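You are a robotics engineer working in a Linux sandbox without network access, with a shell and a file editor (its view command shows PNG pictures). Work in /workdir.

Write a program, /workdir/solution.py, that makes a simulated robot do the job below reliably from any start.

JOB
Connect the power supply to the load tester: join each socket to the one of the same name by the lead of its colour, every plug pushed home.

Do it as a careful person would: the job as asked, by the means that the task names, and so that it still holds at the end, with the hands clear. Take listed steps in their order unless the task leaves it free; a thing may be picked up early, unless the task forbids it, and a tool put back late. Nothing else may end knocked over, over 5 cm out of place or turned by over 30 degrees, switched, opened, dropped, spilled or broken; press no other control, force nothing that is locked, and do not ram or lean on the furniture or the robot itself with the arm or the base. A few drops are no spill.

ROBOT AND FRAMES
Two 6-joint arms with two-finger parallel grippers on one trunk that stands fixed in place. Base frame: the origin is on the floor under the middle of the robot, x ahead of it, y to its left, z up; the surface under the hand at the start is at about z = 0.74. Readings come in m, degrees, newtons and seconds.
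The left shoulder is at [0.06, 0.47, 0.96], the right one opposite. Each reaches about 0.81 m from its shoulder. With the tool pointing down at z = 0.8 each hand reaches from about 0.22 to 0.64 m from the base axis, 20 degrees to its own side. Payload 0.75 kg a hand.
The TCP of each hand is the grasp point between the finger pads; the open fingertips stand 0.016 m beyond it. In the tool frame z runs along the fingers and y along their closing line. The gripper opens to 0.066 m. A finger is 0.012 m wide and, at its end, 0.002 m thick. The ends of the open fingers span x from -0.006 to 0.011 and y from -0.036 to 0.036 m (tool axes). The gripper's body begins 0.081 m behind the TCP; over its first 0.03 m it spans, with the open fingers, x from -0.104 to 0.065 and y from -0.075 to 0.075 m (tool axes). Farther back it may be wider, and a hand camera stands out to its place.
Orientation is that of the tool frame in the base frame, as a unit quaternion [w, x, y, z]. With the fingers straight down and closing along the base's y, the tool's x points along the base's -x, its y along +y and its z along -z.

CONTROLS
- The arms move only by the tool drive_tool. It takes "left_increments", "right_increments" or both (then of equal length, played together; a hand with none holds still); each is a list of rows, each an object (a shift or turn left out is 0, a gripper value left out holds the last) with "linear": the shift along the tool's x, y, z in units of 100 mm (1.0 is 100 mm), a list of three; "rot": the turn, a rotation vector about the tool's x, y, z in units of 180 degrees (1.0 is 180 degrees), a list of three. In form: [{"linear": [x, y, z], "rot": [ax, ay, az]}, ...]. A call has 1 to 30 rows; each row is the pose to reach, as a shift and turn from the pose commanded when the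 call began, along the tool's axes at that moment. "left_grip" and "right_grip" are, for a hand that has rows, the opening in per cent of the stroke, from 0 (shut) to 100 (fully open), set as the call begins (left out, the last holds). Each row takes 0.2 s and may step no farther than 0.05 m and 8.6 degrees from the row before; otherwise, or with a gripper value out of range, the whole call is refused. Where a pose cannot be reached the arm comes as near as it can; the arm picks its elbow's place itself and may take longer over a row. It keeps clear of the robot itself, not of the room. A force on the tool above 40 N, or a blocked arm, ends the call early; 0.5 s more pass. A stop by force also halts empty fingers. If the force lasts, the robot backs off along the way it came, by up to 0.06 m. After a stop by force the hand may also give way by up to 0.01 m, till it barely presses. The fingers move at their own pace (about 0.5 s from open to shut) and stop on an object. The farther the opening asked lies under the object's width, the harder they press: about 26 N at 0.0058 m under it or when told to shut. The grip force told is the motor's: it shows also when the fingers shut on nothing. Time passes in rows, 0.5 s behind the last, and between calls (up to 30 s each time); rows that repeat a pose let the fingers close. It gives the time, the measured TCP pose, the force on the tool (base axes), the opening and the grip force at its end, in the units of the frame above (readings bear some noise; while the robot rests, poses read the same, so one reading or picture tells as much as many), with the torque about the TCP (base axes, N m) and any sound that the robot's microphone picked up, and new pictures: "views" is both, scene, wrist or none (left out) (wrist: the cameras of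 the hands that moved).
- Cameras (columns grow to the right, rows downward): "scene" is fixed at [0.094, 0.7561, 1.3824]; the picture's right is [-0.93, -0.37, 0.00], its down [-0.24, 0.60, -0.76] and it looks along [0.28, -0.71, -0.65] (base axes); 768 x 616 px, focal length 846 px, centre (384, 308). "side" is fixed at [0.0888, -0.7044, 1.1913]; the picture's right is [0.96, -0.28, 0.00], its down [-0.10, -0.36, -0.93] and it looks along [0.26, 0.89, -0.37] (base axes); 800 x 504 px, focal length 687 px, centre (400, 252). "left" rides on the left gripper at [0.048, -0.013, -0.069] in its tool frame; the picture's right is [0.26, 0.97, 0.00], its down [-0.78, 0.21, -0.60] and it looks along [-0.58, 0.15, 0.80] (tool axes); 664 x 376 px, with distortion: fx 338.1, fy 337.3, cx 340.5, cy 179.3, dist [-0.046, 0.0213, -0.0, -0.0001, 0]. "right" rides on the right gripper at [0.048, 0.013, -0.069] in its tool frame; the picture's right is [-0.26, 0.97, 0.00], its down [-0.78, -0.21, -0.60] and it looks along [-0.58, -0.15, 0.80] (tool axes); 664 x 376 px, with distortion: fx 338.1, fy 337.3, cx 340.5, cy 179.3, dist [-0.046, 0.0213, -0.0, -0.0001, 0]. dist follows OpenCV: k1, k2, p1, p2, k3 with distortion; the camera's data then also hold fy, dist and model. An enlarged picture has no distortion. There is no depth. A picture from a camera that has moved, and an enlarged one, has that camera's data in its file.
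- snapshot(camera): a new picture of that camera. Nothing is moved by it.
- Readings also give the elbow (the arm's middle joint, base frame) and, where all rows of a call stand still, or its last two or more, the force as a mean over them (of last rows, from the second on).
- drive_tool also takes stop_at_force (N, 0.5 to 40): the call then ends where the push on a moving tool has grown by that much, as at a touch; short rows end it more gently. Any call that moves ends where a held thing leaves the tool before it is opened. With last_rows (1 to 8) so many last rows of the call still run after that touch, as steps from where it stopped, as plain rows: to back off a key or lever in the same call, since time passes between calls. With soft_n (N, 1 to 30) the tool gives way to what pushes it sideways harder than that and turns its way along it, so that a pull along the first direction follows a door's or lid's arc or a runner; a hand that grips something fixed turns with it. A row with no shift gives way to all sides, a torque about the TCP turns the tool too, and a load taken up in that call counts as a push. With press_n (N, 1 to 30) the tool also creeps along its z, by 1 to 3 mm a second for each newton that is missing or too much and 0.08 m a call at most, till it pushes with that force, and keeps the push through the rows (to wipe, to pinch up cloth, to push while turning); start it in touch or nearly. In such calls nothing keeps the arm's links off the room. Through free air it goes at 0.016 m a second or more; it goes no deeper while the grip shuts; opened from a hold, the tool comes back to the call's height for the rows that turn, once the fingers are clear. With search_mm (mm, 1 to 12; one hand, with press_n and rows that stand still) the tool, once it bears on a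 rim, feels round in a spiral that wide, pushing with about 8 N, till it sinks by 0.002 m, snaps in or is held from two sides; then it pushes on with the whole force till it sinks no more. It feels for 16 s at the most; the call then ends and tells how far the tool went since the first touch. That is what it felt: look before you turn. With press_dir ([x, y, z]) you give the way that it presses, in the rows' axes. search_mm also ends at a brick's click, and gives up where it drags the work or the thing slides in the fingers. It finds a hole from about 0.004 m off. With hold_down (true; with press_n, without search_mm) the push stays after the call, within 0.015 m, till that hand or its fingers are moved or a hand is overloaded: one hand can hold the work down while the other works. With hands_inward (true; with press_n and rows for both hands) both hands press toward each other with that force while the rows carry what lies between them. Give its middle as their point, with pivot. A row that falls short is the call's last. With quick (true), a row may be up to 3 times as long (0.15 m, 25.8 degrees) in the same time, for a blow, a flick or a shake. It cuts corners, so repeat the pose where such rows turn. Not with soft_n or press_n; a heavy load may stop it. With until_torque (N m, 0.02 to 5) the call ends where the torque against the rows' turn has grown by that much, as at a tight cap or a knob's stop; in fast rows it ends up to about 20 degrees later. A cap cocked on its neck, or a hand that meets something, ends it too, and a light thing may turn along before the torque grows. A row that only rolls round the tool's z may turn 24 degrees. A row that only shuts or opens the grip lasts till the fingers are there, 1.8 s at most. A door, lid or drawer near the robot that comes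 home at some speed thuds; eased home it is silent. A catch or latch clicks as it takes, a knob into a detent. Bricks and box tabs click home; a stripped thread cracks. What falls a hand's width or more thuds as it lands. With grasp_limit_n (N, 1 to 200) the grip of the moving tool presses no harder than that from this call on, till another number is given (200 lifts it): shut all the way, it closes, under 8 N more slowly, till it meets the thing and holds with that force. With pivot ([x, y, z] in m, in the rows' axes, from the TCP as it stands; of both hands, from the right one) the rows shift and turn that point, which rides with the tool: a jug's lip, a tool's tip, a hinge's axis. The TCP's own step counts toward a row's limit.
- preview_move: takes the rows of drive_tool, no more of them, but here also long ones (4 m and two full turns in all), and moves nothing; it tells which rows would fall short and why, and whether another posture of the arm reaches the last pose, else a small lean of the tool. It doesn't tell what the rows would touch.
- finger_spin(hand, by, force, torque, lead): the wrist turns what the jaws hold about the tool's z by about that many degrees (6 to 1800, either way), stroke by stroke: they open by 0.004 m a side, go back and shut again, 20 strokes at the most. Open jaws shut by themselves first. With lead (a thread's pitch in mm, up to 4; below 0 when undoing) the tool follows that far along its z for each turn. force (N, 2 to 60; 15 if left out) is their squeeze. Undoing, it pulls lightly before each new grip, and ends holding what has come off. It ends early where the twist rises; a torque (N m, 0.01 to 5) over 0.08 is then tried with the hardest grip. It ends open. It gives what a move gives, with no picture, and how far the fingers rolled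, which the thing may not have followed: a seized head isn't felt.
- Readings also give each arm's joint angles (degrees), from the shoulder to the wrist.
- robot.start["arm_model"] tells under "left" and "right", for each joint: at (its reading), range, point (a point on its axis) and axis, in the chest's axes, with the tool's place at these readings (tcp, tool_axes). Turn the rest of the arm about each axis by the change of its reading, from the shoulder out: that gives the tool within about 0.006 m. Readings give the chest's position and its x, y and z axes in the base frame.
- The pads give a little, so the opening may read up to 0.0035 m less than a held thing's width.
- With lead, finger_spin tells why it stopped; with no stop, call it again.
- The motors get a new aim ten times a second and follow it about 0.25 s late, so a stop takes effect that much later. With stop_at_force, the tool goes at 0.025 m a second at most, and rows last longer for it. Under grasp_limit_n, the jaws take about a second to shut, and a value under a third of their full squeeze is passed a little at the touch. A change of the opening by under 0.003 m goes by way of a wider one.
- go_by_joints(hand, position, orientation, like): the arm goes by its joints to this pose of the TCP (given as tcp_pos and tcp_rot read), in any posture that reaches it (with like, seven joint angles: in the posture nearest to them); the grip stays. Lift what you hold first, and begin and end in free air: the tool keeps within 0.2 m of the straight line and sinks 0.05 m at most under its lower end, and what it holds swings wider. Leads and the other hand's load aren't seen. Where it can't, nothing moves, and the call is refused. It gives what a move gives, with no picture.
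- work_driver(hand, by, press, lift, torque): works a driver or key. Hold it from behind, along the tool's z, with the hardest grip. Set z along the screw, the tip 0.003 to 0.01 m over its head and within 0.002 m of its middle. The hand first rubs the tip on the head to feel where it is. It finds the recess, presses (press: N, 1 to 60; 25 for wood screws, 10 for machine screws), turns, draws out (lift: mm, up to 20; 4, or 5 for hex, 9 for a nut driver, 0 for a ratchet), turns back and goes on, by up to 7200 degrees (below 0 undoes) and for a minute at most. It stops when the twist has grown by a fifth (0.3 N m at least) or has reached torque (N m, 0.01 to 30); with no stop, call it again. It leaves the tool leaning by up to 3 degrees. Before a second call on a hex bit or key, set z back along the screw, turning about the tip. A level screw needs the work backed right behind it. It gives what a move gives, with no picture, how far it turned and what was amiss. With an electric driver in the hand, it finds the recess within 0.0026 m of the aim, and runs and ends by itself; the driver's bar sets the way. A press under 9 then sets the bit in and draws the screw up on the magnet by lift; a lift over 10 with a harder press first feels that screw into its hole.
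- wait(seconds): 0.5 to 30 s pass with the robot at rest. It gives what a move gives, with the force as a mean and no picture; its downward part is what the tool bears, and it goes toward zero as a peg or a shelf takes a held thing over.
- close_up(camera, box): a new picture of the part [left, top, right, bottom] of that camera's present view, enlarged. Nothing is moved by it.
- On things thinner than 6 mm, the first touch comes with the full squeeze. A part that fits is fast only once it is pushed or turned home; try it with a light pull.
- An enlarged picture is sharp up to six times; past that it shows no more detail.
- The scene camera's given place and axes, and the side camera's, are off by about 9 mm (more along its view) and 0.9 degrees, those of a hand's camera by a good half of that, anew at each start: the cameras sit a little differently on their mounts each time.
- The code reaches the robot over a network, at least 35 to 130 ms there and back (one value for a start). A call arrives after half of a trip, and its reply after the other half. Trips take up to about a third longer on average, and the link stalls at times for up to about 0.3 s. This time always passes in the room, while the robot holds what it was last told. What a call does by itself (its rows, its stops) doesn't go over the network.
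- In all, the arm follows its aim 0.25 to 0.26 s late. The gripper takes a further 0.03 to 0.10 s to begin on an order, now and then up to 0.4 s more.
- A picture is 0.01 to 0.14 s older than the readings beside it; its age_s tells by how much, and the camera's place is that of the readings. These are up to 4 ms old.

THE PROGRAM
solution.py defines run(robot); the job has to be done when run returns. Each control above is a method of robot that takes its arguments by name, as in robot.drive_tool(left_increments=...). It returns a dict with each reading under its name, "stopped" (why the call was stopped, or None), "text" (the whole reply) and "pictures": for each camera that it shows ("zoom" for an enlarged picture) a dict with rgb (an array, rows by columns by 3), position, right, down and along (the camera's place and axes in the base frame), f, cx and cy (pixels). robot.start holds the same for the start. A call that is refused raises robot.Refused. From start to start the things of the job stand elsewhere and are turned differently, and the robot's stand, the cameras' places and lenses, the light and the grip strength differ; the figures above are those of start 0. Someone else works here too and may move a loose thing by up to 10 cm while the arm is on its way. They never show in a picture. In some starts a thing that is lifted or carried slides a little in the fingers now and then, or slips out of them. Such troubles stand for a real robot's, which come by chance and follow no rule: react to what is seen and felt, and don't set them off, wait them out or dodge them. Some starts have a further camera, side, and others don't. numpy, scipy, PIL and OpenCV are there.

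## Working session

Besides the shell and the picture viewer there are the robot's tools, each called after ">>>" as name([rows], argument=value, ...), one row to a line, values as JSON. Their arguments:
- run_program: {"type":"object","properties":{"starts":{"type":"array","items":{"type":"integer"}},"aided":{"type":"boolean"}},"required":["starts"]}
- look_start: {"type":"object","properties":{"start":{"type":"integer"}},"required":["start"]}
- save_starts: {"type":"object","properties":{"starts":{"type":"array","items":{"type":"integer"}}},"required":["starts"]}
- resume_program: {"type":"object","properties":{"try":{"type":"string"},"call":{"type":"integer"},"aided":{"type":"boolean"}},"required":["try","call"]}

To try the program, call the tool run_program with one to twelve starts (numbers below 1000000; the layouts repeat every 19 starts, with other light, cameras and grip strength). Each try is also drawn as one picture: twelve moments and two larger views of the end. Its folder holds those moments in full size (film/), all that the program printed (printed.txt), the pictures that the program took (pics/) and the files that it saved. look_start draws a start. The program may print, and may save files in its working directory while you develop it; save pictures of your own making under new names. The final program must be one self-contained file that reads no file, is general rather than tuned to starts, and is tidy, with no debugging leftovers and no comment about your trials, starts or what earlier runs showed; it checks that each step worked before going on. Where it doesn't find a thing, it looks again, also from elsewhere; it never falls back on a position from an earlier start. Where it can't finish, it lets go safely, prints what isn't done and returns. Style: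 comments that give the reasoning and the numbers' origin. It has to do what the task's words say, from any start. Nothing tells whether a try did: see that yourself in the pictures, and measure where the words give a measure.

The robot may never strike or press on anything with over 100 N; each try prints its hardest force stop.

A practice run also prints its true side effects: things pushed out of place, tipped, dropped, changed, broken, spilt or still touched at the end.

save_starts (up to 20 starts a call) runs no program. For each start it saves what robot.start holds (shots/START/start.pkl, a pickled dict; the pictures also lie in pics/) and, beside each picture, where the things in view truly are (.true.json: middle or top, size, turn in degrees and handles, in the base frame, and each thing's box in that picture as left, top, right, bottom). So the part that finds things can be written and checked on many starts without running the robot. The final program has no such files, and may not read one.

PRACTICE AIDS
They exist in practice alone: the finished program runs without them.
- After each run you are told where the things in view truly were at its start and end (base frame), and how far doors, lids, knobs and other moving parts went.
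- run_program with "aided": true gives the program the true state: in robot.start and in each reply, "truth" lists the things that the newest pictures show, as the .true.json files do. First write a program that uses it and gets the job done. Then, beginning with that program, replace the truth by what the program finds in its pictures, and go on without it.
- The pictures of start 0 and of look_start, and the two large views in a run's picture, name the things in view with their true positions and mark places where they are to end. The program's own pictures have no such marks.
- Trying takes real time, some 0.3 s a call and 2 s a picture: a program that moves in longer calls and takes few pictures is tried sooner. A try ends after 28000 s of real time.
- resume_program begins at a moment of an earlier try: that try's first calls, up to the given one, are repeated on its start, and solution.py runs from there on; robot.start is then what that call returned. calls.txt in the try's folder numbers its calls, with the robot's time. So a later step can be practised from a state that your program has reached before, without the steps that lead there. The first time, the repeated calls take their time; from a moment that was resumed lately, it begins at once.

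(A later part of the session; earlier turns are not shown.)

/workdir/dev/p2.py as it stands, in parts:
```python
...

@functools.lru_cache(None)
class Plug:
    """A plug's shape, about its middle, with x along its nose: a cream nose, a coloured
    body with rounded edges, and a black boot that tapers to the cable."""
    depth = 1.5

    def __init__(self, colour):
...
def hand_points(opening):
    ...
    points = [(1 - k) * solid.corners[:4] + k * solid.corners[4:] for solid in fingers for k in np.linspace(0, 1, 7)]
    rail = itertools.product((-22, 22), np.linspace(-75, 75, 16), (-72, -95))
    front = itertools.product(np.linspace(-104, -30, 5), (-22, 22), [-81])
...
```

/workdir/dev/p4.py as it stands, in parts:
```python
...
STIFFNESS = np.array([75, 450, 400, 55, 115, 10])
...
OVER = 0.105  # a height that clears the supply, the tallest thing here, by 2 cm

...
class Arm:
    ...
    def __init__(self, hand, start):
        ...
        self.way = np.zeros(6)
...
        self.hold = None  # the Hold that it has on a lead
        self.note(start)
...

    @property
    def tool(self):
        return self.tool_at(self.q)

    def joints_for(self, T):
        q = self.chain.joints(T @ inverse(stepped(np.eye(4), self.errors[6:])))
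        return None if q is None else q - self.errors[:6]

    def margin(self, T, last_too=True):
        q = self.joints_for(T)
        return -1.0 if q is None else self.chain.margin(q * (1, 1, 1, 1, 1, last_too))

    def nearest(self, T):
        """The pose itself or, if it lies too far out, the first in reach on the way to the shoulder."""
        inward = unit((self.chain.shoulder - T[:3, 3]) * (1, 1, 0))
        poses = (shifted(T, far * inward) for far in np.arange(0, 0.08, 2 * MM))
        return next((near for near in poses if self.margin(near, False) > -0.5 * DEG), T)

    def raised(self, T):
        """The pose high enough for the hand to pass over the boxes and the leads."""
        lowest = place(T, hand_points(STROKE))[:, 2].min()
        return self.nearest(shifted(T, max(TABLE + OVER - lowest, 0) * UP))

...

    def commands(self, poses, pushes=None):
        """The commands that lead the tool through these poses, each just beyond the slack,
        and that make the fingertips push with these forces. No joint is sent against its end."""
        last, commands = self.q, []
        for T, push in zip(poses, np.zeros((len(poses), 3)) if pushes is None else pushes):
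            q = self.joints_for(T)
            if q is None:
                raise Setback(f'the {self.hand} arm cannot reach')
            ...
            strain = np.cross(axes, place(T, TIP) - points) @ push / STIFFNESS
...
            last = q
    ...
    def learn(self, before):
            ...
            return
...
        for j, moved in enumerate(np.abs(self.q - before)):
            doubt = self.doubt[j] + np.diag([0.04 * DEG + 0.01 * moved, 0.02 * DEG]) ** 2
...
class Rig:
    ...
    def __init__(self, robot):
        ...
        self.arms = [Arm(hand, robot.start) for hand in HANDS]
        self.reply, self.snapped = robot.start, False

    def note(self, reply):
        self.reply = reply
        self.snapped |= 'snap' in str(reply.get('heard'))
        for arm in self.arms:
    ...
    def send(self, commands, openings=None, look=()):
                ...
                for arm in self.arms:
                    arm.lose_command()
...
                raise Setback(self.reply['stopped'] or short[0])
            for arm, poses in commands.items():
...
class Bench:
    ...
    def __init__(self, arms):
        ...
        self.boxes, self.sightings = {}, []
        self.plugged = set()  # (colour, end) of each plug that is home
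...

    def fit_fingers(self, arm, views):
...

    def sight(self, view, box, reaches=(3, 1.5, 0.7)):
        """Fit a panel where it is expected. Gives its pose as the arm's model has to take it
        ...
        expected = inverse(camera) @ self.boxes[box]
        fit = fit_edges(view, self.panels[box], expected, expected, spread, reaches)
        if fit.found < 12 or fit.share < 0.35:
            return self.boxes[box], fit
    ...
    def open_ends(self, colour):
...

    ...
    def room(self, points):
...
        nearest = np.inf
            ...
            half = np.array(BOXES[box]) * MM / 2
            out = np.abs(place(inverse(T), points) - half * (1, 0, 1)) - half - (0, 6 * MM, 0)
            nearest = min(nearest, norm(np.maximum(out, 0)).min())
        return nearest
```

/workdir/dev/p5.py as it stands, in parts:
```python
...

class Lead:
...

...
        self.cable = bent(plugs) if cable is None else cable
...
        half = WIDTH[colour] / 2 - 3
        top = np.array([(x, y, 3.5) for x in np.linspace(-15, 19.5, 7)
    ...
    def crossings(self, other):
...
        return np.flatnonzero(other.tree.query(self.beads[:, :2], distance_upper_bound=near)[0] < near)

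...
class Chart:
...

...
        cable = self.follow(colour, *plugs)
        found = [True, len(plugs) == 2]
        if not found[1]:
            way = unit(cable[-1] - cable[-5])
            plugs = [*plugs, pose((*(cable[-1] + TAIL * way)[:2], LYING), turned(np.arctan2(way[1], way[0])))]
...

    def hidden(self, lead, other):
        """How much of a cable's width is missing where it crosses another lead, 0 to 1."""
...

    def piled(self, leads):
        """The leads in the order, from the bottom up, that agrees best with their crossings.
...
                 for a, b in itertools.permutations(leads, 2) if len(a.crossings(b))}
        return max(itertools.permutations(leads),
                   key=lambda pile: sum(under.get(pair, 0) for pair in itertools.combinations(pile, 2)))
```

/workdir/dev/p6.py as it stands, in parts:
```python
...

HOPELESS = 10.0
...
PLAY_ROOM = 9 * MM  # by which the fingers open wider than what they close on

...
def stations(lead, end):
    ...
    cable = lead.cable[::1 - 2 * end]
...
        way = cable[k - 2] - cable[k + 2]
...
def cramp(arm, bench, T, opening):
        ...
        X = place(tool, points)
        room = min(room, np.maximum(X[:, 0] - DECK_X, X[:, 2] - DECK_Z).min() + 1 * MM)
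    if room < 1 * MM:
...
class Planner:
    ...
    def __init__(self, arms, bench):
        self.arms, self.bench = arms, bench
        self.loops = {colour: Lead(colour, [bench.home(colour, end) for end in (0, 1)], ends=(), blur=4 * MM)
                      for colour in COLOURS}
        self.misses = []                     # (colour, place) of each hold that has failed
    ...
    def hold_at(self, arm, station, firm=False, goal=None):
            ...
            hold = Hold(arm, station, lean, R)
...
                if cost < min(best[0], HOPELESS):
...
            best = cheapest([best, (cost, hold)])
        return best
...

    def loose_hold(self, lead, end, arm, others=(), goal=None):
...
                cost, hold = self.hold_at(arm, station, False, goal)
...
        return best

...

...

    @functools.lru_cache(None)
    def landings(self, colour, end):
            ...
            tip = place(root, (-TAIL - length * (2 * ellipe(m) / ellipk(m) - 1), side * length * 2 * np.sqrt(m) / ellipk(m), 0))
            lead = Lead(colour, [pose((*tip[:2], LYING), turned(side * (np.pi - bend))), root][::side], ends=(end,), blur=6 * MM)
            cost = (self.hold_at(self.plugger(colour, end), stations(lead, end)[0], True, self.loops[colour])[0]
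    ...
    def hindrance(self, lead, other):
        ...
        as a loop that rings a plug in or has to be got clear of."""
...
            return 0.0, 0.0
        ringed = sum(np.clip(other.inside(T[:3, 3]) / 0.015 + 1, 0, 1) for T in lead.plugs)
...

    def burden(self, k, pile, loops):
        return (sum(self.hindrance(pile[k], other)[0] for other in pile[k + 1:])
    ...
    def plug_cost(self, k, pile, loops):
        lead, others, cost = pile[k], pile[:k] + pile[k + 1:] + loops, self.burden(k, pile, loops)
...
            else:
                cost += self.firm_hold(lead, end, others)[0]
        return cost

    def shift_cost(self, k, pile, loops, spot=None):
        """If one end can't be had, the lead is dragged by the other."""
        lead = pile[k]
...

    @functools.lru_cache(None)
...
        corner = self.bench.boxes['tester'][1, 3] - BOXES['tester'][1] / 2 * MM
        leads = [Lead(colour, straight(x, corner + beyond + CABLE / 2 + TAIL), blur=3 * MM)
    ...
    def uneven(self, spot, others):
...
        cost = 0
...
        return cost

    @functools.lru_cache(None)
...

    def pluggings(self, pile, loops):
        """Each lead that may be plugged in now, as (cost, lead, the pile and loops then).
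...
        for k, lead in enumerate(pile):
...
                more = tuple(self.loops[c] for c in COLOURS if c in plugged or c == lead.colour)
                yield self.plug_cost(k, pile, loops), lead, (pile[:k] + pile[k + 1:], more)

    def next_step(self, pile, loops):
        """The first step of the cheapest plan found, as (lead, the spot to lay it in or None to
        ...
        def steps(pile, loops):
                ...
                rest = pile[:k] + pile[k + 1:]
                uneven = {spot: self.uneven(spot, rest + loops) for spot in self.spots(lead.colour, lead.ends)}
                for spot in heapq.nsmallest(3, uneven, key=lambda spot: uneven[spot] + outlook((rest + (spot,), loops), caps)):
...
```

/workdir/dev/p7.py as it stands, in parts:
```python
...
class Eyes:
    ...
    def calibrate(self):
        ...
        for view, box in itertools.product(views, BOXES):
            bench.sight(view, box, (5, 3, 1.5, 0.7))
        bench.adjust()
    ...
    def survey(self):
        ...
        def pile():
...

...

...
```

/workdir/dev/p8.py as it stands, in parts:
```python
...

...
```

```bash
cd /workdir; cat > /tmp/e1.py <<'E'
import sys; sys.path.insert(0,'/workdir/dev')
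from ed import *
p2,p4,p5,p6,p7,p8=(f'/workdir/dev/p{k}.py' for k in (2,4,5,6,7,8))
# ---- leads
span(p5,'class Lead:','        half = WIDTH[colour] / 2 - 3','''class Lead:
    """A lead as it lies or would lie. End 0 goes to the supply and end 1 to the tester; `ends`
    are those still to be plugged in. `found` tells which plugs were seen, rather than guessed
    from the cable, and `blur` how far off a shape may be that was only foreseen."""

    def __init__(self, colour, plugs, cable=None, ends=(0, 1), found=(True, True), blur=0.0):
        self.colour, self.plugs, self.ends, self.found, self.blur = colour, plugs, ends, found, blur
        self.cable = bent(plugs) if cable is None else cable
        self.handled = 0  # counts up with each lead that the hands lift
''')
sub(p5,'''        """The beads that lie over or under another lead. Side by side they are 6 mm apart."""
        near = 4 * MM + self.blur + other.blur
''','''        """The beads that lie over or under another lead. Side by side they are 6 mm apart; but
        a lead that has been laid down that close may as well lie on the other's edge."""
        near = 4 * MM + self.blur + other.blur + 4 * MM * (self.handled != other.handled) * (self.blur == other.blur == 0)
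''')
span(p5,'    def lead(self, colour, plugs, end=None):','    def hidden(','''    def lead(self, colour, plugs, ends):
        """The Lead to one or two plugs, of which one that is home comes last. Of two loose
        ends the left one is for the supply, which stands on the left."""
        cable = self.follow(colour, *plugs)
        found = [True, len(plugs) == 2]
        if not found[1]:
            way = unit(cable[-1] - cable[-5])
            plugs = [*plugs, pose((*(cable[-1] + TAIL * way)[:2], LYING), turned(np.arctan2(way[1], way[0])))]
        first = plugs[0][1, 3] < plugs[1][1, 3] if len(ends) == 2 else ends[0] == found[1]
        way = -1 if first else 1
        return Lead(colour, plugs[::way], cable[::way], ends, found[::way])

''')
span(p5,'    def piled(self, leads):','        return max(itertools.perm','''    def piled(self, leads):
        """The leads in the order, from the bottom up, that agrees best with their crossings.
        Where those tell little, the one handled last is on top."""
        under = {(a, b): self.hidden(a, b) - self.hidden(b, a) + 0.4 * np.sign(b.handled - a.handled)
                 for a, b in itertools.permutations(leads, 2) if len(a.crossings(b))}
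''')
span(p7,'            for colour in filter(loose, sighted):','            self.chart = chart','''            for colour in filter(loose, sighted):
                leads.append(chart.lead(colour, loose(colour)[::-1], bench.open_ends(colour)))
                leads[-1].handled = bench.handled.get(colour, 0)
''')
sub(p4,"        self.plugged = set()  # (colour, end) of each plug that is home\n","        self.plugged = set()  # (colour, end) of each plug that is home\n        self.handled = {}     # for each lead that has been lifted, a number that is higher the later that was\n")
sub(p4,"return [end for end in (0, 1) if (colour, end) not in self.plugged]","return tuple(end for end in (0, 1) if (colour, end) not in self.plugged)")
sub(p4,'''        """How near these points come to either box."""''','''        """How near these points come to either box, or to the lugs at its sides."""''')
sub(p4,"- half * (1, 0, 1)) - half\n","- half * (1, 0, 1)) - half - (0, 6 * MM, 0)\n")
# ---- deck
sub(p2,"np.linspace(-75, 75, 16), [-72])","np.linspace(-75, 75, 16), (-72, -95))")
sub(p6,"# The robot's own deck, as far as its check against itself lets a hand come to it.\nDECK_X, DECK_Z = 0.177, 0.834\n","")
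sub(p4,"OVER = 0.105  #","# The edge of the robot's own deck, as near as its check against itself lets a hand come.\nDECK_X, DECK_Z = 0.177, 0.838\nOVER = 0.105  #")
sub(p6,"X[:, 2] - DECK_Z).min() + 2 * MM)","X[:, 2] - DECK_Z).min() + 1 * MM)")
sub(p4,"        self.hold = None  # the Hold","        self.berth = 0.0  # by how much more than usual its commands keep off the deck\n        self.hold = None  # the Hold")
sub(p4,'''    def commands(self, poses, pushes=None):''','''    def off_deck(self, T):
        """A command moved ahead or up, whichever is less, so that the robot won't cut it short."""
        X = place(T, hand_points(round(self.opening, 3)))
        deep = (DECK_X, DECK_Z) - X[:, ::2] + self.berth
        ahead, up = deep[(deep > 0).all(1)].max(0, initial=0)
        return shifted(T, (ahead, 0, 0) if ahead < up else (0, 0, up))

    def commands(self, poses, pushes=None):''')
sub(p4,"commands.append(self.chain.forward(q - self.sag + self.way * self.slack + strain))","commands.append(self.off_deck(self.chain.forward(q - self.sag + self.way * self.slack + strain)))")
sub(p4,'''                    arm.lose_command()
                raise''','''                    arm.lose_command()
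                    arm.berth += 4 * MM * any(arm.hand in key and 'body' in self.reply[key] for key in short)
                raise''')
sub(p4,"surprise = self.q - asked - self.sag + self.way * self.slack\n","# A surprise of more than 0.6 degrees rather means that something is in the way.\n        surprise = np.clip(self.q - asked - self.sag + self.way * self.slack, -0.6 * DEG, 0.6 * DEG)\n")
# ---- planner
sub(p6,"for k in range(3, 24, 4):","for k in range(3, 16, 4):")
sub(p6,"for end in (0, 1)], blur=4 * MM) for colour in COLOURS}","for end in (0, 1)], ends=(), blur=4 * MM)\n                      for colour in COLOURS}")
sub(p6,'''            for T in [hold.backed(0), hold.backed(0.04)] + ([hold.carrying(goal.plugs[station.end])] if goal else []):
                if cost < min(best[0], HOPELESS):
                    cost += cramp(arm, self.bench, T, hold.opening)
''','''            places = [hold.backed(0)] + ([hold.carrying(goal.plugs[station.end])] if goal else [])
            for T, back in itertools.product(places, (0, 0.04)):
                if cost < min(best[0], HOPELESS):
                    cost += cramp(arm, self.bench, T @ pose((0, 0, -back)), hold.opening)
''')
span(p6,'    def loose_hold(self','    @functools.lru_cache(None)\n    def landings','''    def loose_hold(self, lead, end, arm, others=(), goal=None):
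        """The cheapest (cost, Hold) that will do to move an end. A hand that comes down
        inside a loop can't take the lead out from under it."""
        best, loops = (np.inf, None), [other for other in others if not other.ends]
        snags = {station: self.snag(station, others) + 3.0 * any(map(station.ringed, loops)) for station in stations(lead, end)}
        for station in sorted(snags, key=snags.get):
            if snags[station] < best[0]:
                cost, hold = self.hold_at(arm, station, False, goal)
                best = cheapest([best, (snags[station] + cost, hold)])
        return best

    def shift_holds(self, lead, others, spot=None):
        """The (cost, Hold) for each loose end, the cheaper first. A single end is for either arm."""
        return sorted((cheapest(self.loose_hold(lead, end, arm, others, spot) for arm in self.arms
                                if arm is self.arms[end] or len(lead.ends) == 1) for end in lead.ends), key=lambda option: option[0])

    def handed_over(self, lead, end):
        """Whether an end is first laid down for the other arm, while that one plugs its own in."""
        return len(lead.ends) == 2 and self.plugger(lead.colour, end) is not self.arms[end]

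''')
sub(p6,'''    @functools.lru_cache(None)
    def crowding(self, other):''','''    @functools.lru_cache(None)
    def ringed(self, loop):
        return loop.inside(self.T[:3, 3]) > 0

    @functools.lru_cache(None)
    def crowding(self, other):''')
sub(p6,"root][::side], blur=6 * MM)","root][::side], ends=(end,), blur=6 * MM)")
span(p6,"        crosses = len(lead.crossings(other)) > 0\n","    def burden(",'''        crossings = lead.beads[lead.crossings(other)]
        if other.ends:
            return 2.0 * (len(crossings) > 0), 0.0
        if len(lead.ends) == 1:
            return 0.0, 0.0
        ringed = sum(np.clip(other.inside(T[:3, 3]) / 0.015 + 1, 0, 1) for T in lead.plugs)
        return 0.0, 3.0 * ringed + 0.25 * (len(crossings) > 0) + 0.5 * (crossings[:, 0] > self.bench.wall - 0.06).any()

''')
span(p6,"        for end, arm in enumerate(self.arms):\n            if self.plugger(lead.colour, end) is arm:","    @functools.lru_cache(None)\n    def spots",'''        for end in lead.ends:
            if self.handed_over(lead, end):
                cost += self.loose_hold(lead, end, self.arms[end], others)[0] + self.landing(lead.colour, end, others)[0]
            else:
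                cost += self.firm_hold(lead, end, others)[0]
        return cost

    def shift_cost(self, k, pile, loops, spot=None):
        """If one end can't be had, the lead is dragged by the other."""
        lead = pile[k]
        first, *second = (cost for cost, _ in self.shift_holds(lead, pile[:k] + pile[k + 1:] + loops, spot))
        return 1 + 0.5 * self.shifts[lead.colour] + first + min(sum(second), DRAGGING) + 0.7 * self.burden(k, pile, loops)

''')
sub(p6,"HOPELESS = 10.0\n","HOPELESS = 10.0\nDRAGGING = 3.0  # the cost of moving a lead by only one of its loose ends\n")
span(p6,"    def spots(self, colour):","        corner = self.bench",'''    def spots(self, colour, ends):
        """Where a lead may be laid: on a landing, if one end is in; else in a straight lane that
        suits it. The gripper's rail, 75 mm to either side, has to clear the deck. The table ends
        about 5 cm beyond the tester, so no plug is laid farther than 3 cm beyond it."""
        if len(ends) == 1:
            return [lead for _, lead in self.landings(colour, *ends)]
''')
span(p6,'''        """Laid down, a lead should lie flat''',"    def next_step(",'''        """Laid down, a lead should lie flat and off the other plugs, with room for the fingers to let go."""
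        cost = 0
        for other in others:
            cost += sum(0.5 * stations(spot, end)[0].crowding(other) for end in spot.ends)
            cost += self.hamper(spot, *spot.ends, other) if len(spot.ends) == 1 else self.bump(spot, other)
        return cost

    @functools.lru_cache(None)
    def bump(self, spot, other):
        """The cost of laying a lead across another. The beads after a cable's are its plugs'."""
        crossings = other.crossings(spot)
        return 0.1 * (len(crossings) > 0) + 0.8 * (crossings >= len(ARC)).any()

    def pluggings(self, pile, loops):
        """Each lead that may be plugged in now, as (cost, lead, the pile and loops then).
        A lead that has been begun is finished before the next one is laid over it."""
        plugged, begun = {loop.colour for loop in loops}, [lead for lead in pile if len(lead.ends) == 1]
        for k, lead in enumerate(pile):
            if lead in begun if begun else plugged.issuperset(AFTER[lead.colour]):
                more = tuple(self.loops[c] for c in COLOURS if c in plugged or c == lead.colour)
                yield self.plug_cost(k, pile, loops), lead, (pile[:k] + pile[k + 1:], more)

''')
sub(p6,"for spot in self.spots(lead.colour)}","for spot in self.spots(lead.colour, lead.ends)}")
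# ---- job
span(p8,"        begun = [lead for lead in pile","    def plug_in(self, hold):",'''        step = self.planner.next_step(pile, self.loops)
        if not step:
            raise Setback('a lead is nowhere to be seen')
        self.lead, spot = step
        self.others = tuple(lead for lead in pile if lead is not self.lead) + self.loops
        note_plan(self, spot)  # dev
        if spot:
            self.shift(spot)
        else:
            self.connect()
        return False

    def take(self, options):
        """Take the lead by these (cost, Hold) and lift it just clear of the others. Gives the
        loops that it has still to be drawn out from under."""
        holds = [hold for _, hold in options]
        print('TAKE', *[(h.arm.hand, round(float(c), 2), 'plug' if h.station.on_plug else 'cable', h.station.plug[:3, 3] / MM, Rotation.from_matrix(h.hand[:3, :3] @ tool_axes(0).T).as_euler('ZXY', True)) for c, h in options], file=LOG)  # dev
        if max(cost for cost, _ in options) >= HOPELESS:
            raise Setback(f'there is no way to take hold of the {self.lead.colour} lead')
        # Noted as misses beforehand, since any step from here on may fail.
        self.planner.misses += [(hold.colour, hold.T[:3, 3]) for hold in holds]
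        self.hands.take(holds)
        self.hands.carry(lifted(self.hands.plugs(), LOW, TAUT), pace=8)
        del self.planner.misses[-len(holds):]
        self.bench.handled[self.lead.colour] = 1 + max(self.bench.handled.values(), default=0)
        if len(self.lead.ends) == 1 or any(hold.station.ringed(loop) for hold in holds for loop in self.loops):
            return []
        return [loop for loop in self.loops if len(self.lead.crossings(loop))]

    def draw_out(self, loops):
        """Draw the lead towards the robot, low and taut, till it is out from under these loops.
        Lifted sooner, it would lever their plugs askew in the sockets."""
        x = max(min(loop.cable[:, 0].min() for loop in loops) - 0.02, DECK_X + 0.085)
        plugs = self.hands.plugs()
        there = straight(x, np.mean([T[1, 3] for T in plugs]), LYING + LOW, TAUT)
        self.hands.carry(there if len(self.hands.holds) == 2 else [shifted(T, (x - T[0, 3], 0, 0)) for T in plugs], pace=10)

    def lift(self, height):
        """The held plugs' poses, raised to this height."""
        return [shifted(T, max(height - T[2, 3], 0) * UP) for T in lifted(self.hands.plugs(), 0, SLACK - TAUT)]

    def shift(self, spot):
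        """Lay the lead in another place; with one hand, if the other can't get at its end."""
        options = self.planner.shift_holds(self.lead, self.others, spot)
        self.planner.shifts[self.lead.colour] += 1
        loops = self.take(options[:1] + [option for option in options[1:] if option[0] < DRAGGING])
        if any(len(spot.crossings(loop)) for loop in loops):
            self.hands.carry(lifted(spot.plugs, LOW, TAUT), pace=10)
        else:
            if loops:
                self.draw_out(loops)
            self.hands.carry(self.lift(LYING + CARRY), pace=12)
            self.hands.carry(lifted(spot.plugs, CARRY, SLACK))
        self.hands.lay_down(spot)

    def present(self, landing):
        """Bring the held plugs, high over the loops, before their sockets; or one over its landing."""
        colour, over, there = self.lead.colour, [], []
        for end in (0, 1):
            laid = self.planner.handed_over(self.lead, end)
            T = landing.plugs[end] if laid else self.bench.home(colour, end, 0.035)
            over.append(shifted(T, (TABLE + OVER - T[2, 3]) * UP))
            there.append(shifted(T, CARRY * UP) if laid else self.bench.home(colour, end, 0.022))
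        self.hands.carry(self.lift(TABLE + OVER), pace=12)
        self.hands.carry(over)
        self.hands.carry(there, pace=15)

    def connect(self):
        """Take the loose ends and plug them in, one after the other. Where the tester's socket is
        too far for the right arm, that lays its end down within the left arm's reach."""
        planner, lead, landing, options = self.planner, self.lead, None, []
        for end in lead.ends:
            if planner.handed_over(lead, end):
                landing = planner.landing(lead.colour, end, self.others)[1]
                options.append(planner.loose_hold(lead, end, self.arms[end], self.others, landing))
            else:
                options.append(planner.firm_hold(lead, end, self.others))
        loops = self.take(options)
        if loops:
            self.draw_out(loops)
        self.present(landing)
        for hold in self.hands.holds:
            if not planner.handed_over(lead, hold.end):
                self.plug_in(hold)
        if landing:
            self.hands.lay_down(landing)

''')
sub(p8,"SLACK = 8 * MM  # by which a carried lead's plugs are kept closer than its length\n","SLACK = 8 * MM  # by which a carried lead's plugs are kept closer than its length\nLOW, TAUT = 0.02, 3 * MM  # the same two for a lead that runs under a loop: a lying plug is 13 mm high\n")
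sub(p8,"spots = planner.spots(colour) + [self.lead] if len(ends) == 2 else [lead for _, lead in planner.landings(colour, *ends)]","spots = planner.spots(colour, ends) + [self.lead] * (ends == self.lead.ends)")
sub(p8,"hold.plug[2, 3] < LYING + 8 * MM","hold.plug[2, 3] < LYING + 15 * MM")
sub(p7,"self.carry(lifted(spot.plugs, 0.012, 4 * MM), pace=12)","self.carry(lifted(spot.plugs, 0.012, 4 * MM), pace=12, touching=True)")
r='/workdir/dev/rec.py'
sub(r,"def note_plan(job, begun, spot):","def note_plan(job, spot):")
sub(r,"('+' if begun else '>' if spot else '')","'+' * (len(job.lead.ends) == 1) + '>' * bool(spot)")
sub(r,"cost, plan = (0, ()) if begun else job.planner.last","cost, plan = job.planner.last")
E
python3 /tmp/e1.py && bash dev/build.sh
```

```text
2120 solution.py
```

```bash
cd /workdir; source dev/f.sh; grep -n "blocked\|pop" runs/01[3-6]*/log.txt | cut -c1-220; grep -n "^try\|^HOME" runs/016_start3/log.txt | head -30
```

```text
runs/014_start10/log.txt:325:#111 t=177.5 drive_tool [8.5s] heard: pop
runs/016_start0/log.txt:458:#147 t=405.8 drive stopped: stopped in row 5 (left hand): the arm was blocked (hand on the other arm); the commanded pose is now the measured one
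runs/016_start0/log.txt:459:SETBACK stopped in row 5 (left hand): the arm was blocked (hand on the other arm); the commanded pose is now the measured one
runs/016_start10/log.txt:605:#228 t=514.6 drive stopped: stopped in row 5 (right hand): the arm was blocked; the commanded pose is now the measured one heard: snap
runs/016_start10/log.txt:606:SETBACK stopped in row 5 (right hand): the arm was blocked; the commanded pose is now the measured one
runs/016_start10/log.txt:607:#229 t=516.8 drive heard: pop
306:try red 0 0.4 2.0 [-3.2  1.4  1.6]
319:HOME red 0 left 0.4 2.0 [ 6.8 -1.   1.2]
332:try red 1 -0.4 2.0 [-5.7  1.6 -0.5]
352:try red 1 -0.4 3.0 [-6.1 -0.1  1.3]
372:try red 1 -1.4 2.5 [-5.9 -0.9  0.5]
392:try red 1 0.6 2.5 [-5.5  2.4  0.3]
412:try red 1 -0.4 0.8 [-5.5  2.8 -0.7]
432:try red 1 -1.9 3.5 [-5.8  1.8  1.8]
452:try red 1 1.1 1.5 [-5.6  4.6 -0.1]
543:try red 1 -0.4 2.0 [-2.8 -0.8  1.6]
556:HOME red 1 right -0.4 2.0 [ 6.8 -0.1  1.2]
630:try blue 0 0.4 2.0 [-2.   0.7  1.9]
641:HOME blue 0 left 0.4 2.0 [6.1 1.1 2. ]
654:try blue 1 -0.4 2.0 [-1.9 -0.7  1.7]
667:HOME blue 1 right -0.4 2.0 [ 6.9 -0.9  1.4]
780:try green 0 0.4 2.0 [-2.2 -0.2  1.9]
791:HOME green 0 left 0.4 2.0 [ 6.1 -0.1  2.1]
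804:try green 1 -0.4 2.0 [-3.2  0.   1.6]
815:HOME green 1 right -0.4 2.0 [ 6.2 -0.2  1.4]
875:try orange 0 0.4 2.0 [-1.4  1.   2.7]
888:HOME orange 0 left 0.4 2.0 [8.5 0.4 1.7]
901:try orange 1 -0.4 2.0 [-3.2 -1.9 -1.3]
914:HOME orange 1 right -0.4 2.0 [ 8.5 -1.5  0.9]
967:try yellow 0 0.4 2.0 [-2.4  0.3  1.6]
978:HOME yellow 0 left 0.4 2.0 [ 6.9 -0.2  1.3]
991:try yellow 1 -0.4 2.0 [-2.8  0.5  1.8]
1002:HOME yellow 1 right -0.4 2.0 [6.3 0.3 1.7]
```

```bash
cd /workdir; sed -n 319,362p runs/016_start3/log.txt | cut -c1-170;  sed -n 533,556p runs/016_start3/log.txt | cut -c1-170; sed -n 585,615p runs/016_start10/log.txt | cut -c1-170
```

```text
HOME red 0 left 0.4 2.0 [ 6.8 -1.   1.2]
#96 t=277.5 drive
#97 t=279.0 drive
#98 t=280.0 drive ['right']
held right 113 125 [-0.3  0.  -0.5  0.2 -2.2  0.3] tip [-1.4 -0.  -3. ] lean 15.8
socket 7 71 [0. 0. 0. 0. 0. 0.]
nose [-17.2   0.4   3.3]
#99 t=281.3 drive ['right']
held right 106 125 [ 0.1 -0.  -0.   0.2 -0.2  0.1] tip [-1.5 -0.  -3. ] lean 15.6
socket 4 61 [0. 0. 0. 0. 0. 0.]
nose [-8.9 -1.1  2.4]
#100 t=282.9 drive
#101 t=284.3 drive
try red 1 -0.4 2.0 [-5.7  1.6 -0.5]
#102 t=286.0 drive
push [7 0 0] [-5.2  2.5 -1. ] [-16.4  -3.6   3.7] False
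#103 t=287.8 drive
push [9. 0. 0.] [-5.3  2.5 -1.5] [-12.3  -0.8  -2. ] False
#104 t=289.4 drive
push [0 0 0] [-5.9  2.8 -1.4] [-0.6  1.  -2.7] False
#105 t=290.7 drive
push [-1  0  0] [-8.8  4.2 -0.3] [ 1.6  1.9 -1.9] False
#106 t=291.7 drive
#107 t=292.9 drive ['right']
held right 104 125 [-0.  -0.  -0.1 -0.   0.3  0. ] tip [-1.5 -0.  -3. ] lean 15.9
socket 5 67 [0. 0. 0. 0. 0. 0.]
nose [-14.5   0.4   4.3]
#108 t=294.3 drive ['right']
held right 103 125 [-0.   0.   0.1 -0.  -0.1  0.1] tip [-1.4 -0.  -3. ] lean 15.8
socket 7 61 [0. 0. 0. 0. 0. 0.]
nose [-6.  -1.2  3.5]
#109 t=295.4 drive
#110 t=296.8 drive
try red 1 -0.4 3.0 [-6.1 -0.1  1.3]
#111 t=298.4 drive
push [7 0 0] [-5.7  0.7  0.6] [-15.2  -1.6   1.5] False
#112 t=300.3 drive
push [9. 0. 0.] [-4.8  0.4 -0.7] [-3.1  3.6 -9.4] False
#113 t=301.9 drive
push [0 0 0] [-4.1 -0.5 -1.1] [ 1.3  1.4 -4.4] False
#114 t=303.1 drive
push [-1  0  0] [-7.6  1.4  0.2] [ 3.2  2.1 -2.8] False
#115 t=304.2 drive
#116 t=305.4 drive ['right']
#186 t=431.5 drive ['right']
held right 103 125 [-0.1  0.  -0.4  0.2 -0.2 -1.3] tip [-1.1 -0.1 -1.3] lean 23.8
socket 5 68 [0. 0. 0. 0. 0. 0.]
nose [-18.1  -0.8   0.7]
#187 t=433.0 drive ['right']
held right 102 125 [ 0.  -0.   0.   0.  -0.2 -0.2] tip [-1.1 -0.  -1.4] lean 23.6
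socket 44 75 [-3.9  0.2 -3.6 -0.3  0.4  0.2]
nose [-6.3 -0.4  4.5]
#188 t=434.3 drive
#189 t=435.8 drive
try red 1 -0.4 2.0 [-2.8 -0.8  1.6]
#190 t=437.4 drive
push [7 0 0] [ 0.8 -0.4  1.3] [-5.2  1.  -3.8] False
#191 t=439.2 drive
push [9. 0. 0.] [ 2.  -0.3  1.4] [-11.6  -1.1   1. ] False
#192 t=441.1 drive
push [11.  0.  0.] [ 5.1 -0.5  1.3] [-10.1  -0.3  -0.2] False
#193 t=442.9 drive heard: snap
push [13.  0.  0.] [ 7.  -0.4  1. ] [-18.2  -2.4   5.5] True
#194 t=444.1 drive
push [16  0  0] [ 7.1 -0.5  0.9] [-19.6  -1.5   4.8] True
#195 t=445.8 drive
push [0 0 0] [ 6.8 -0.1  1.2] [-1.3  0.5  2.4] True
HOME red 1 right -0.4 2.0 [ 6.8 -0.1  1.2]
nose [-18.2   0.9   0.8]
#219 t=499.3 drive ['right']
held right 63 133 [ 2.  -0.5  0.4  1.9 -0.2 -0.2] tip [-5.7  0.5  0.1] lean 35.1
socket 41 41 [-0.5 -0.5  0.4 -0.   0.  -0.1]
nose [-7.1 -3.3 -1.4]
#220 t=500.9 drive
#221 t=502.3 drive
try orange 1 -0.4 2.0 [-2.9 -0.8  0. ]
#222 t=504.0 drive
push [7 0 0] [ 1.4 -2.2  0.6] [-10.2  -4.9   2.6] False
#223 t=505.8 drive
push [9. 0. 0.] [ 2.2 -1.1  1.1] [-8.1  4.8  3.8] False
#224 t=507.6 drive
push [11.  0.  0.] [ 4.  -1.3  0.9] [-15.3  -4.5   4.6] False
#225 t=509.4 drive
push [13.  0.  0.] [ 4.6 -1.5  0.3] [-19.7  -8.3   3.4] False
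#226 t=511.2 drive
push [15.  0.  0.] [ 7.2 -2.9  0.1] [-15.1  -2.2   1.2] False
#227 t=513.1 drive
push [17.  0.  0.] [ 9.  -2.4 -0.1] [-20.   -4.8   3.1] False
#228 t=514.6 drive stopped: stopped in row 5 (right hand): the arm was blocked; the commanded pose is now the measured one heard: snap
SETBACK stopped in row 5 (right hand): the arm was blocked; the commanded pose is now the measured one
#229 t=516.8 drive heard: pop
#230 t=520.5 drive
#231 t=522.0 drive
#232 t=523.4 drive
#233 t=524.8 drive
#234 t=526.2 drive
#235 t=527.5 drive
#236 t=528.2 go_by
#237 t=529.0 go_by
```

```bash
cd /workdir; cat > /tmp/e2.py <<'E'
import sys; sys.path.insert(0,'/workdir/dev')
from ed import *
p2,p4,p5,p6,p7,p8=(f'/workdir/dev/p{k}.py' for k in (2,4,5,6,7,8))
sub(p4,"self.reply, self.snapped = robot.start, False","self.reply = robot.start\n        self.heard = set()  # a latch snaps as it takes, and pops when it is pulled out")
sub(p4,"self.snapped |= 'snap' in str(reply.get('heard'))","self.heard |= {sound for sound in ('snap', 'pop') if sound in str(reply.get('heard'))}")
sub(p4,'''        fit = fit_edges(view, self.panels[box], expected, expected, spread, reaches)
''','''        fit = fit_edges(view, self.panels[box], expected, expected, spread, (3, 1.5, 0.7))
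        if fit.share < 0.6:
            # At full stretch an arm may be half a centimetre off its model.
            wide = fit_edges(view, self.panels[box], expected, expected, 4 * spread + spread_of(2, 0.2), (8, 5, 3, 1.5, 0.7))
            fit = wide if wide.found > 1.2 * fit.found else fit
''')
sub(p4,"def sight(self, view, box, reaches=(3, 1.5, 0.7)):","def sight(self, view, box):")
sub(p7,"bench.sight(view, box, (5, 3, 1.5, 0.7))","bench.sight(view, box)")
span(p7,"    def push(self, points, forces):",None,'''    @property
    def latched(self):
        return 'snap' in self.rig.heard

    def push(self, points, forces):
        """One row for each point, with the fingertips pushing by these forces, in N."""
        arm = self.hold.arm
        try:
            self.rig.send({arm: arm.commands([self.at(*point) for point in points], np.array(forces, float) @ self.socket[:3, :3].T)})
        finally:
            # The robot may call itself blocked at the very snap; that plug is not to be drawn back.
            if self.latched:
                self.hands.bench.plugged.add((self.hold.colour, self.hold.end))
        print('push', np.array(forces[-1]), self.nose, arm.force, self.latched, file=LOG)  # dev
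        self.hands.check()

    def press(self, y, z, depth=0.0):
        """Touch, and push harder step by step as long as the plug goes in. Tells whether its latch
        snapped. The nose reads below 0.3 mm on the rim and 4 mm where the latch begins."""
        force = 7
        self.rig.heard.discard('snap')
        self.push([(depth + x, y, z) for x in (-0.5, 0, 0.3, 0.5, 0.5)], [(share * force, 0, 0) for share in (0, 0.2, 0.6, 1, 1)])
        depths = [self.nose[0]]
        while not self.latched and force < 29:
            force += 2
            self.push([self.nose + (1.2 if depths[-1] < 1 else 2.5, 0, 0)] * len(ROCKING), [(force, *way) for way in ROCKING])
            depths.append(self.nose[0])
            if depths[-1] < 0.3 or len(depths) > 3 and depths[-1] < min(4, depths[-3] + 0.3):
                break
        if self.latched:
            # The snap relieves the arm, so push once more, up to the stop.
            force += 3
            self.push([self.nose + (1, 0, 0)] * 3, [(force, 0, 0)] * 3)
        # Ease off: the sprung arm would jump once it is free.
        self.push([self.nose] * 5, [(force * share, 0, 0) for share in (0.7, 0.4, 0.2, 0, 0)])
        return self.latched
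''')
sub(p8,"        if self.doubted:\n","        if 'pop' in self.rig.heard:\n            self.rig.heard.remove('pop')\n            self.doubted |= bench.plugged\n        if self.doubted:\n")
sub(p8,"# the plug whose pushing was cut short","# plugs whose pushing was cut short, or that may have come out")
sub('/workdir/dev/rp.py',"def load(run, k, upto=None):","Arm.berth = 0.0; Bench.handled = {}; Rig.heard = set()\ndef load(run, k, upto=None):")
sub('/workdir/dev/rp.py',"    return restore(f'/workdir/runs/{run}/cp_{k:03d}.pkl', rec), R","    job = restore(f'/workdir/runs/{run}/cp_{k:03d}.pkl', rec)\n    if job.planner and not hasattr(job.planner.loops['red'], 'ends'): job.planner = Planner(job.arms, job.bench)\n    return job, R")
E
python3 /tmp/e2.py && bash dev/build.sh; export OMP_NUM_THREADS=1 OPENBLAS_NUM_THREADS=1; ls runs/016_start3/cp*; python3 dev/rp.py 016_start3 62 116 | grep -E "socket|nose|PLAN|TAKE|Error|DIV" | cut -c1-150;  grep -l "^GAPS" runs/*/log.txt
```

```text
2136 solution.py
runs/016_start3/cp_000.pkl
runs/016_start3/cp_031.pkl
runs/016_start3/cp_049.pkl
runs/016_start3/cp_069.pkl
runs/016_start3/cp_166.pkl
runs/016_start3/cp_171.pkl
runs/016_start3/cp_197.pkl
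runs/016_start3/cp_235.pkl
runs/016_start3/cp_253.pkl
runs/016_start3/cp_291.pkl
runs/016_start3/cp_330.pkl
runs/016_start3/cp_369.pkl
runs/015_start9/log.txt
runs/016_start0/log.txt
runs/016_start10/log.txt
runs/016_start3/log.txt
runs/016_start7/log.txtTraceback (most recent call last):
  File "/workdir/dev/rp.py", line 25, in <module>
    rp(sys.argv[1], int(sys.argv[2]), int(sys.argv[3]) if len(sys.argv) > 3 else None)
    ~~^^^^^^^^^^^^^^^^^^^^^^^^^^^^^^^^^^^^^^^^^^^^^^^^^^^^^^^^^^^^^^^^^^^^^^^^^^^^^^^^
  File "/workdir/dev/rp.py", line 17, in rp
    job, R = load(run, k, upto)
             ~~~~^^^^^^^^^^^^^^
  File "/workdir/dev/rp.py", line 13, in load
    job = restore(f'/workdir/runs/{run}/cp_{k:03d}.pkl', rec)
  File "/workdir/dev/rec.py", line 61, in restore
    return Loader(open(path, 'rb')).load()
                  ~~~~^^^^^^^^^^^^
FileNotFoundError: [Errno 2] No such file or directory: '/workdir/runs/016_start3/cp_062.pkl'
```

```bash
cd /workdir; export OMP_NUM_THREADS=1 OPENBLAS_NUM_THREADS=1; cat >> dev/rp.py <<'E'
def view_at(job, R, k, hand):
    job.rig.note(R.full(k)); arm = job.arms[HANDS.index(hand)]
    return job.rig.views([arm])[arm]
E
cat > dev/t27.py <<'E'
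import sys; sys.argv=['x']; exec(open('/workdir/dev/rp.py').read())
job,R=load('016_start3',69); arm=job.arms[1]
lead=job.planner.loops['red']; hold=job.planner.firm_hold(lead,1)[1]
hold.grip=Hold(arm,hold.station,16*DEG,tool_axes(16*DEG)).grip
for k in (98,99,107,108,116,117,186,187):
    if k==186: hold.grip=Hold(arm,hold.station,24*DEG,tool_axes(24*DEG)).grip
    job.eyes.see_socket(view_at(job,R,k,'right'),hold); print(k, arm.q/DEG, file=LOG)
print(LOG.getvalue())
mont([overlay(v,f) for v,f in list(SHOWN)[:2]+list(SHOWN)[-2:]],'/workdir/v/m.jpg',2)
E
sed -n '/^def overlay/,/^U =/p' dev/lib.py; python3 dev/t27.py
```

```text
def overlay(view, fits, s=1, crop=None):
    im = cv2.resize(np.uint8(view.rgb)[..., ::-1], None, fx=s, fy=s, interpolation=cv2.INTER_CUBIC); allp = []
    for f in fits:
        if not hasattr(f, 'edges'): continue
        uv = (view.project(place(f.T, f.edges.points)) + 0.5) * s - 0.5; allp.append(uv)
        for p, h in zip(uv, f.hit): cv2.circle(im, tuple(int(round(x * 8)) for x in p), 8, (255, 255, 0) if h else (255, 0, 255), -1, cv2.LINE_AA, 3)
    if crop and allp:
        p = np.concatenate(allp); c = (p.min(0) + p.max(0)) / 2; r = max(p.max(0) - p.min(0)) * 0.5 * 1.6
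        M = np.array([[crop / 2 / r, 0, crop / 2 - c[0] * crop / 2 / r], [0, crop / 2 / r, crop / 2 - c[1] * crop / 2 / r]]); im = cv2.warpAffine(im, M, (crop, crop))
    return im
U = np.r_[[MM] * 3, [DEG] * 3]
held right 110 125 [-0.8  0.1  1.2  0.4 -0.1 -1.2] tip [-1.2 -0.1 -3.2] lean 15.9
socket 57 67 [-5.4  0.  -3.  -0.4 -0.1  0.2]
98 [ 42.1  31.4 101.7 -16.4  34.6  56.8]
held right 105 125 [ 0.2 -0.1 -0.1  0.1 -0.2 -0.2] tip [-1.4 -0.1 -3.1] lean 15.7
socket 62 66 [-5.3 -0.3 -3.5 -0.3 -0.3  0.1]
99 [ 40.5  32.6  98.7 -12.   37.   51.4]
held right 105 125 [ 0.  -0.  -0.1 -0.1  0.3 -0.1] tip [-1.4 -0.1 -3. ] lean 15.9
socket 50 67 [-5.5 -0.5 -3.1 -0.4  0.1  0.1]
107 [ 41.2  31.9  99.6 -12.5  37.   53. ]
held right 103 125 [-0.   0.   0.1 -0.1 -0.1  0. ] tip [-1.4 -0.1 -3. ] lean 15.8
socket 52 52 [-4.5  0.2 -4.  -0.4 -0.1  0.4]
108 [ 40.5  32.9  97.9 -12.5  37.9  52.2]
held right 106 125 [-0.1 -0.  -0.2 -0.2  1.5 -0.2] tip [-1.3 -0.  -2.9] lean 17.3
socket 61 67 [-5.1 -0.7 -3.1 -0.5 -0.2  0.1]
116 [ 41.2  31.8  99.7 -12.7  37.4  53. ]
held right 105 125 [ 0.  -0.   0.1  0.  -0.3  0.1] tip [-1.3 -0.  -3. ] lean 17.1
socket 50 51 [-5.  -0.3 -3.6 -0.4 -0.3  0.4]
117 [ 40.6  32.2  99.5 -14.5  35.9  54.6]
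held right 103 125 [-0.9  0.  -0.7  0.2 -0.2 -1.3] tip [-1.1 -0.1 -1.3] lean 23.8
socket 71 71 [-4.9  1.  -3.1 -0.3 -0.1  0. ]
186 [ 44.3  30.2 105.9 -28.7  30.2  72.1]
held right 103 125 [ 0.  -0.   0.   0.  -0.2 -0.2] tip [-1.1 -0.  -1.4] lean 23.6
socket 57 72 [-5.   0.5 -3.  -0.4  0.4  0.2]
187 [ 43.3  31.  104.1 -26.7  30.8  67.4]
```

```bash
cd /workdir; export OMP_NUM_THREADS=1 OPENBLAS_NUM_THREADS=1; cat > dev/t28.py <<'E'
"""cache the inspect views with truth"""
import sys; A=sys.argv[1:]; sys.argv=['x']; exec(open('/workdir/dev/rp.py').read())
cases=[]
for run in A:
    k=max(int(f[-7:-4]) for f in glob.glob(f'runs/{run}/cp_*.pkl'))
    job,R=load(run,k); got=[]
    def grab(view,camera,plug): got.append((view,camera,plug)); return 0.001,50
    job.eyes.see_gap=grab
    try: job.eyes.inspect(set(job.bench.plugged))
    except Over: pass
    T={}
    for c in R.calls[k:]:
        for t in c[2].get('truth') or []:
            if 'plug' in t['name']:
                col=t['name'].split()[0]; e=min((0,1),key=lambda e:abs(job.bench.home(col,e)[1,3]-t['centre'][1])); T[col,e]=t
    cases+=[(run,job.bench,v,c,p,(7-T[p]['centre'][0]*1000%50,T[p]['yaw']+90)) for v,c,p in got]
def trial(shift,angle,guesses,mask=2.5,show=False):
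    res=collections.defaultdict(list)
    for run,bench,view,camera,plug,truth in cases:
        colour,end=plug
        view.screens = view.fingers(1.0) + bench.cases(camera, mask) + bench.seated(camera, 1.0, bench.plugged - {plug})
        home, lever = inverse(camera) @ bench.home(*plug), pose((NOSE, 0, 0))
        spread = carried(inverse(lever)) @ spread_of(np.array(shift), np.array(angle)) @ carried(inverse(lever)).T
        gs = [home @ lever @ pose((-out * MM, 0, 0), turned((1 - 2 * end) * yaw * DEG)) @ inverse(lever) for out, yaw in guesses]
        fit = max((fit_edges(view, Plug(colour), T, T, spread, (4, 2, 1.2, 0.7)) for T in gs), key=lambda fit: fit.found)
        if fit.share>0.45 and fit.found>20:
            D=inverse(home)@fit.T; res[run,plug,truth].append((-D[0,3]/MM,heading(D)/DEG,fit.found,Rotation.from_matrix(D[:3,:3]).as_euler('ZYX',True)[1],D[2,3]/MM))
    E=[]
    for (run,plug,truth),S in res.items():
        S=np.array(S); v=np.average(S[:,:2],0,S[:,2]); E.append((v[0]-truth[0],v[1]-truth[1] if abs(truth[1])<20 else 0))
        if show: print(run[4:],plug,np.array(truth),*(s[[0,1,3,4]] for s in S))
    E=np.array(E); print(shift,angle,guesses,mask,len(E),'gap',E[:,0].mean().round(2),E[:,0].std().round(2),E[:,0].max().round(2),'yaw',E[:,1].std().round(2),np.abs(E[:,1]).max().round(1),flush=True)
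g=((0,0),(2,9),(6,0))
trial((4,.6,.6),(1.5,1.5,1.5),((0,0),(6,0)))
trial((3,.6,.6),(2,3,4),g,show=True)
trial((3,.6,.4),(1,1,4),g)
trial((3,.6,.3),(.5,.5,4),g)
trial((2,.6,.3),(1,1,4),((0,0),(1,9)))
E
python3 dev/t28.py 015_start9 016_start0 016_start3 016_start7 016_start10
```

```text
(4, 0.6, 0.6) (1.5, 1.5, 1.5) ((0, 0), (6, 0)) 2.5 50 gap 1.2 0.73 2.73 yaw 1.22 6.8
start9 ('blue', 0) [1. 6.] [2.2 6.6 2.  1. ] [2.2 5.2 2.3 0.9]
start9 ('green', 0) [ 0. 75.] [2.8 2.5 2.9 1.6] [ 3.  -0.1  2.9  1.4]
start9 ('orange', 0) [ 1. -1.] [ 2.3 -1.   2.5  0.8] [ 0.9 -0.4 -0.6  0.2]
start9 ('red', 0) [1. 4.] [4.3 4.7 4.8 2.4] [ 0.5  4.7 -1.7 -0.7]
start9 ('yellow', 0) [0. 0.] [2.4 1.8 2.4 1.3] [3.5 0.4 3.7 1.7]
start9 ('blue', 1) [ 0. -2.] [ 2.4 -1.2  2.3  1.1] [ 1.1 -2.1 -0.1  0.2]
start9 ('green', 1) [ 0. 74.] [ 1.3 -3.5  1.1  0.6] [ 1.7 -2.9  1.8  1.1]
start9 ('orange', 1) [1. 1.] [2.5 1.3 2.3 1.1]
start9 ('red', 1) [ 1. -5.] [ 3.  -5.4  1.6  0.9] [ 2.8 -5.9  0.8  0.4]
start9 ('yellow', 1) [ 0. -1.] [3.8 0.6 5.3 2.4] [ 2.9 -1.3  4.2  2. ]
start0 ('blue', 0) [0. 0.] [0.7 0.6 0.  0.2] [1.2 0.2 0.8 0.4]
start0 ('green', 0) [0. 2.] [4.1 4.4 4.1 2.1] [3.3 1.4 2.6 1.3]
start0 ('orange', 0) [0. 0.] [ 1.2 -1.   0.8  0.3] [-0.4 -1.1 -2.2 -0.7]
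start0 ('red', 0) [1. 6.] [3.9 5.5 3.5 1.7] [5.2 1.1 4.9 2.5]
start0 ('yellow', 0) [0. 0.] [2.5 1.7 2.6 1.2] [ 6.4 -0.2  6.6  3.1]
start0 ('blue', 1) [0. 0.] [2.4 0.  2.3 1.1] [ 1.5 -1.3  1.   0.8]
start0 ('green', 1) [ 0. -4.] [ 3.  -5.2  2.8  1.4] [ 1.3 -5.2  0.3  0.4]
start0 ('orange', 1) [0. 0.] [ 1.4 -0.2  2.5  1.2]
start0 ('red', 1) [  2. -12.] [  5.5 -12.5   2.7   1.4] [  4.  -12.6   0.3   0.4]
start0 ('yellow', 1) [0. 1.] [4.1 2.1 5.1 2.5] [2.5 0.  3.  1.6]
start3 ('blue', 0) [ 1. -1.] [1.2 0.3 1.8 0.9] [ 2.4 -0.5  3.2  1.5]
start3 ('green', 0) [0. 0.] [1.9 1.7 1.7 1. ] [ 3.1 -0.8  3.2  1.6]
start3 ('orange', 0) [0. 0.] [1.4 0.3 3.1 1.2] [-0.2  0.1 -0.5  0.2]
start3 ('red', 0) [0. 1.] [3.2 1.9 3.9 2. ] [ 0.5  1.5 -1.  -0.2]
start3 ('yellow', 0) [0. 0.] [3.3 2.4 3.8 2. ] [3.3 0.  3.3 1.5]
start3 ('blue', 1) [0. 0.] [4.4 0.2 5.  2.3] [ 1.2 -0.1  0.6  0.1]
start3 ('green', 1) [ 0. -1.] [ 5.2 -2.9  5.5  2.6] [ 2.4 -4.2  1.6  1.1]
start3 ('orange', 1) [1. 2.] [2.3 0.3 0.9 0.5]
start3 ('red', 1) [ 0. -1.] [ 1.1 -0.4 -1.4 -0.7] [ 2.  -3.2  0.2 -0.2]
start3 ('yellow', 1) [0. 0.] [4.5 0.3 5.5 2.1] [3.6 0.7 4.6 1.9]
start7 ('blue', 0) [1. 4.] [ 1.3  3.7 -0.1  0.1] [1.5 3.7 0.1 0.1]
start7 ('green', 0) [  0. 103.] [3.1 2.7 3.  1.6] [ 4.  -0.8  3.9  1.9]
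start7 ('orange', 0) [ 1. -1.] [ 1.2 -1.2  2.   0.6] [ 0.2 -1.4 -0.1  0.1]
start7 ('red', 0) [0. 1.] [3.  0.8 3.5 1.7] [1.5 0.5 1.1 0.4]
start7 ('yellow', 0) [0. 0.] [2.  0.8 1.8 0.6] [ 3.7 -0.3  3.2  1.5]
start7 ('blue', 1) [ 0. -3.] [ 2.8 -2.7  2.4  1.2] [ 3.9 -4.2  3.9  1.9]
start7 ('green', 1) [ 0. 61.] [ 1.9 -3.4  2.3  1.2] [ 2.  -3.6  2.2  1.2]
start7 ('orange', 1) [0. 1.] [1.6 0.5 0.5 0.4]
start7 ('red', 1) [0. 0.] [ 1.7 -1.1  1.1  0.5] [ 2.1 -1.8  1.3  0.6]
start7 ('yellow', 1) [0. 0.] [3.4 0.9 3.7 1.9] [ 2.2 -1.5  2.2  1. ]
start10 ('blue', 0) [1. 2.] [2.5 2.3 3.3 1.5] [2.6 1.3 3.3 1.5]
start10 ('green', 0) [0. 1.] [4.9 3.8 3.5 1.8] [ 3.8 -1.4  2.   0.9]
start10 ('orange', 0) [1. 2.] [1.8 1.4 3.2 1.1] [-2.   1.3 -2.9 -1.3]
start10 ('red', 0) [1. 4.] [5.8 3.6 6.5 2.9] [2.4 3.1 1.1 0.2]
start10 ('yellow', 0) [0. 0.] [ 0.8 -0.9  0.2 -0.3] [4.  0.6 3.6 1.6]
start10 ('blue', 1) [0. 0.] [ 1.7 -0.5  1.3  0.6] [ 0.8 -1.4 -0.3  0.1]
start10 ('green', 1) [ 0. -1.] [ 2.8 -2.6  2.9  1.5] [ 1.7 -3.9  0.9  0.9]
start10 ('orange', 1) [0. 0.] [ 1.6 -0.1  2.   0.9]
start10 ('red', 1) [ 1. -6.] [ 3.1 -6.5  1.2  0.8] [ 3.1 -7.4  1.4  0.7]
start10 ('yellow', 1) [0. 0.] [3.6 0.9 4.1 2.1] [ 3.3 -1.2  4.5  2.3]
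(3, 0.6, 0.6) (2, 3, 4) ((0, 0), (2, 9), (6, 0)) 2.5 50 gap 2.18 1.16 4.37 yaw 0.84 2.5
(3, 0.6, 0.4) (1, 1, 4) ((0, 0), (2, 9), (6, 0)) 2.5 50 gap 1.05 0.63 2.33 yaw 0.65 2.3
(3, 0.6, 0.3) (0.5, 0.5, 4) ((0, 0), (2, 9), (6, 0)) 2.5 50 gap 0.84 0.61 2.53 yaw 0.63 2.2
(2, 0.6, 0.3) (1, 1, 4) ((0, 0), (1, 9)) 2.5 50 gap 0.95 0.62 2.13 yaw 0.65 2.3
```

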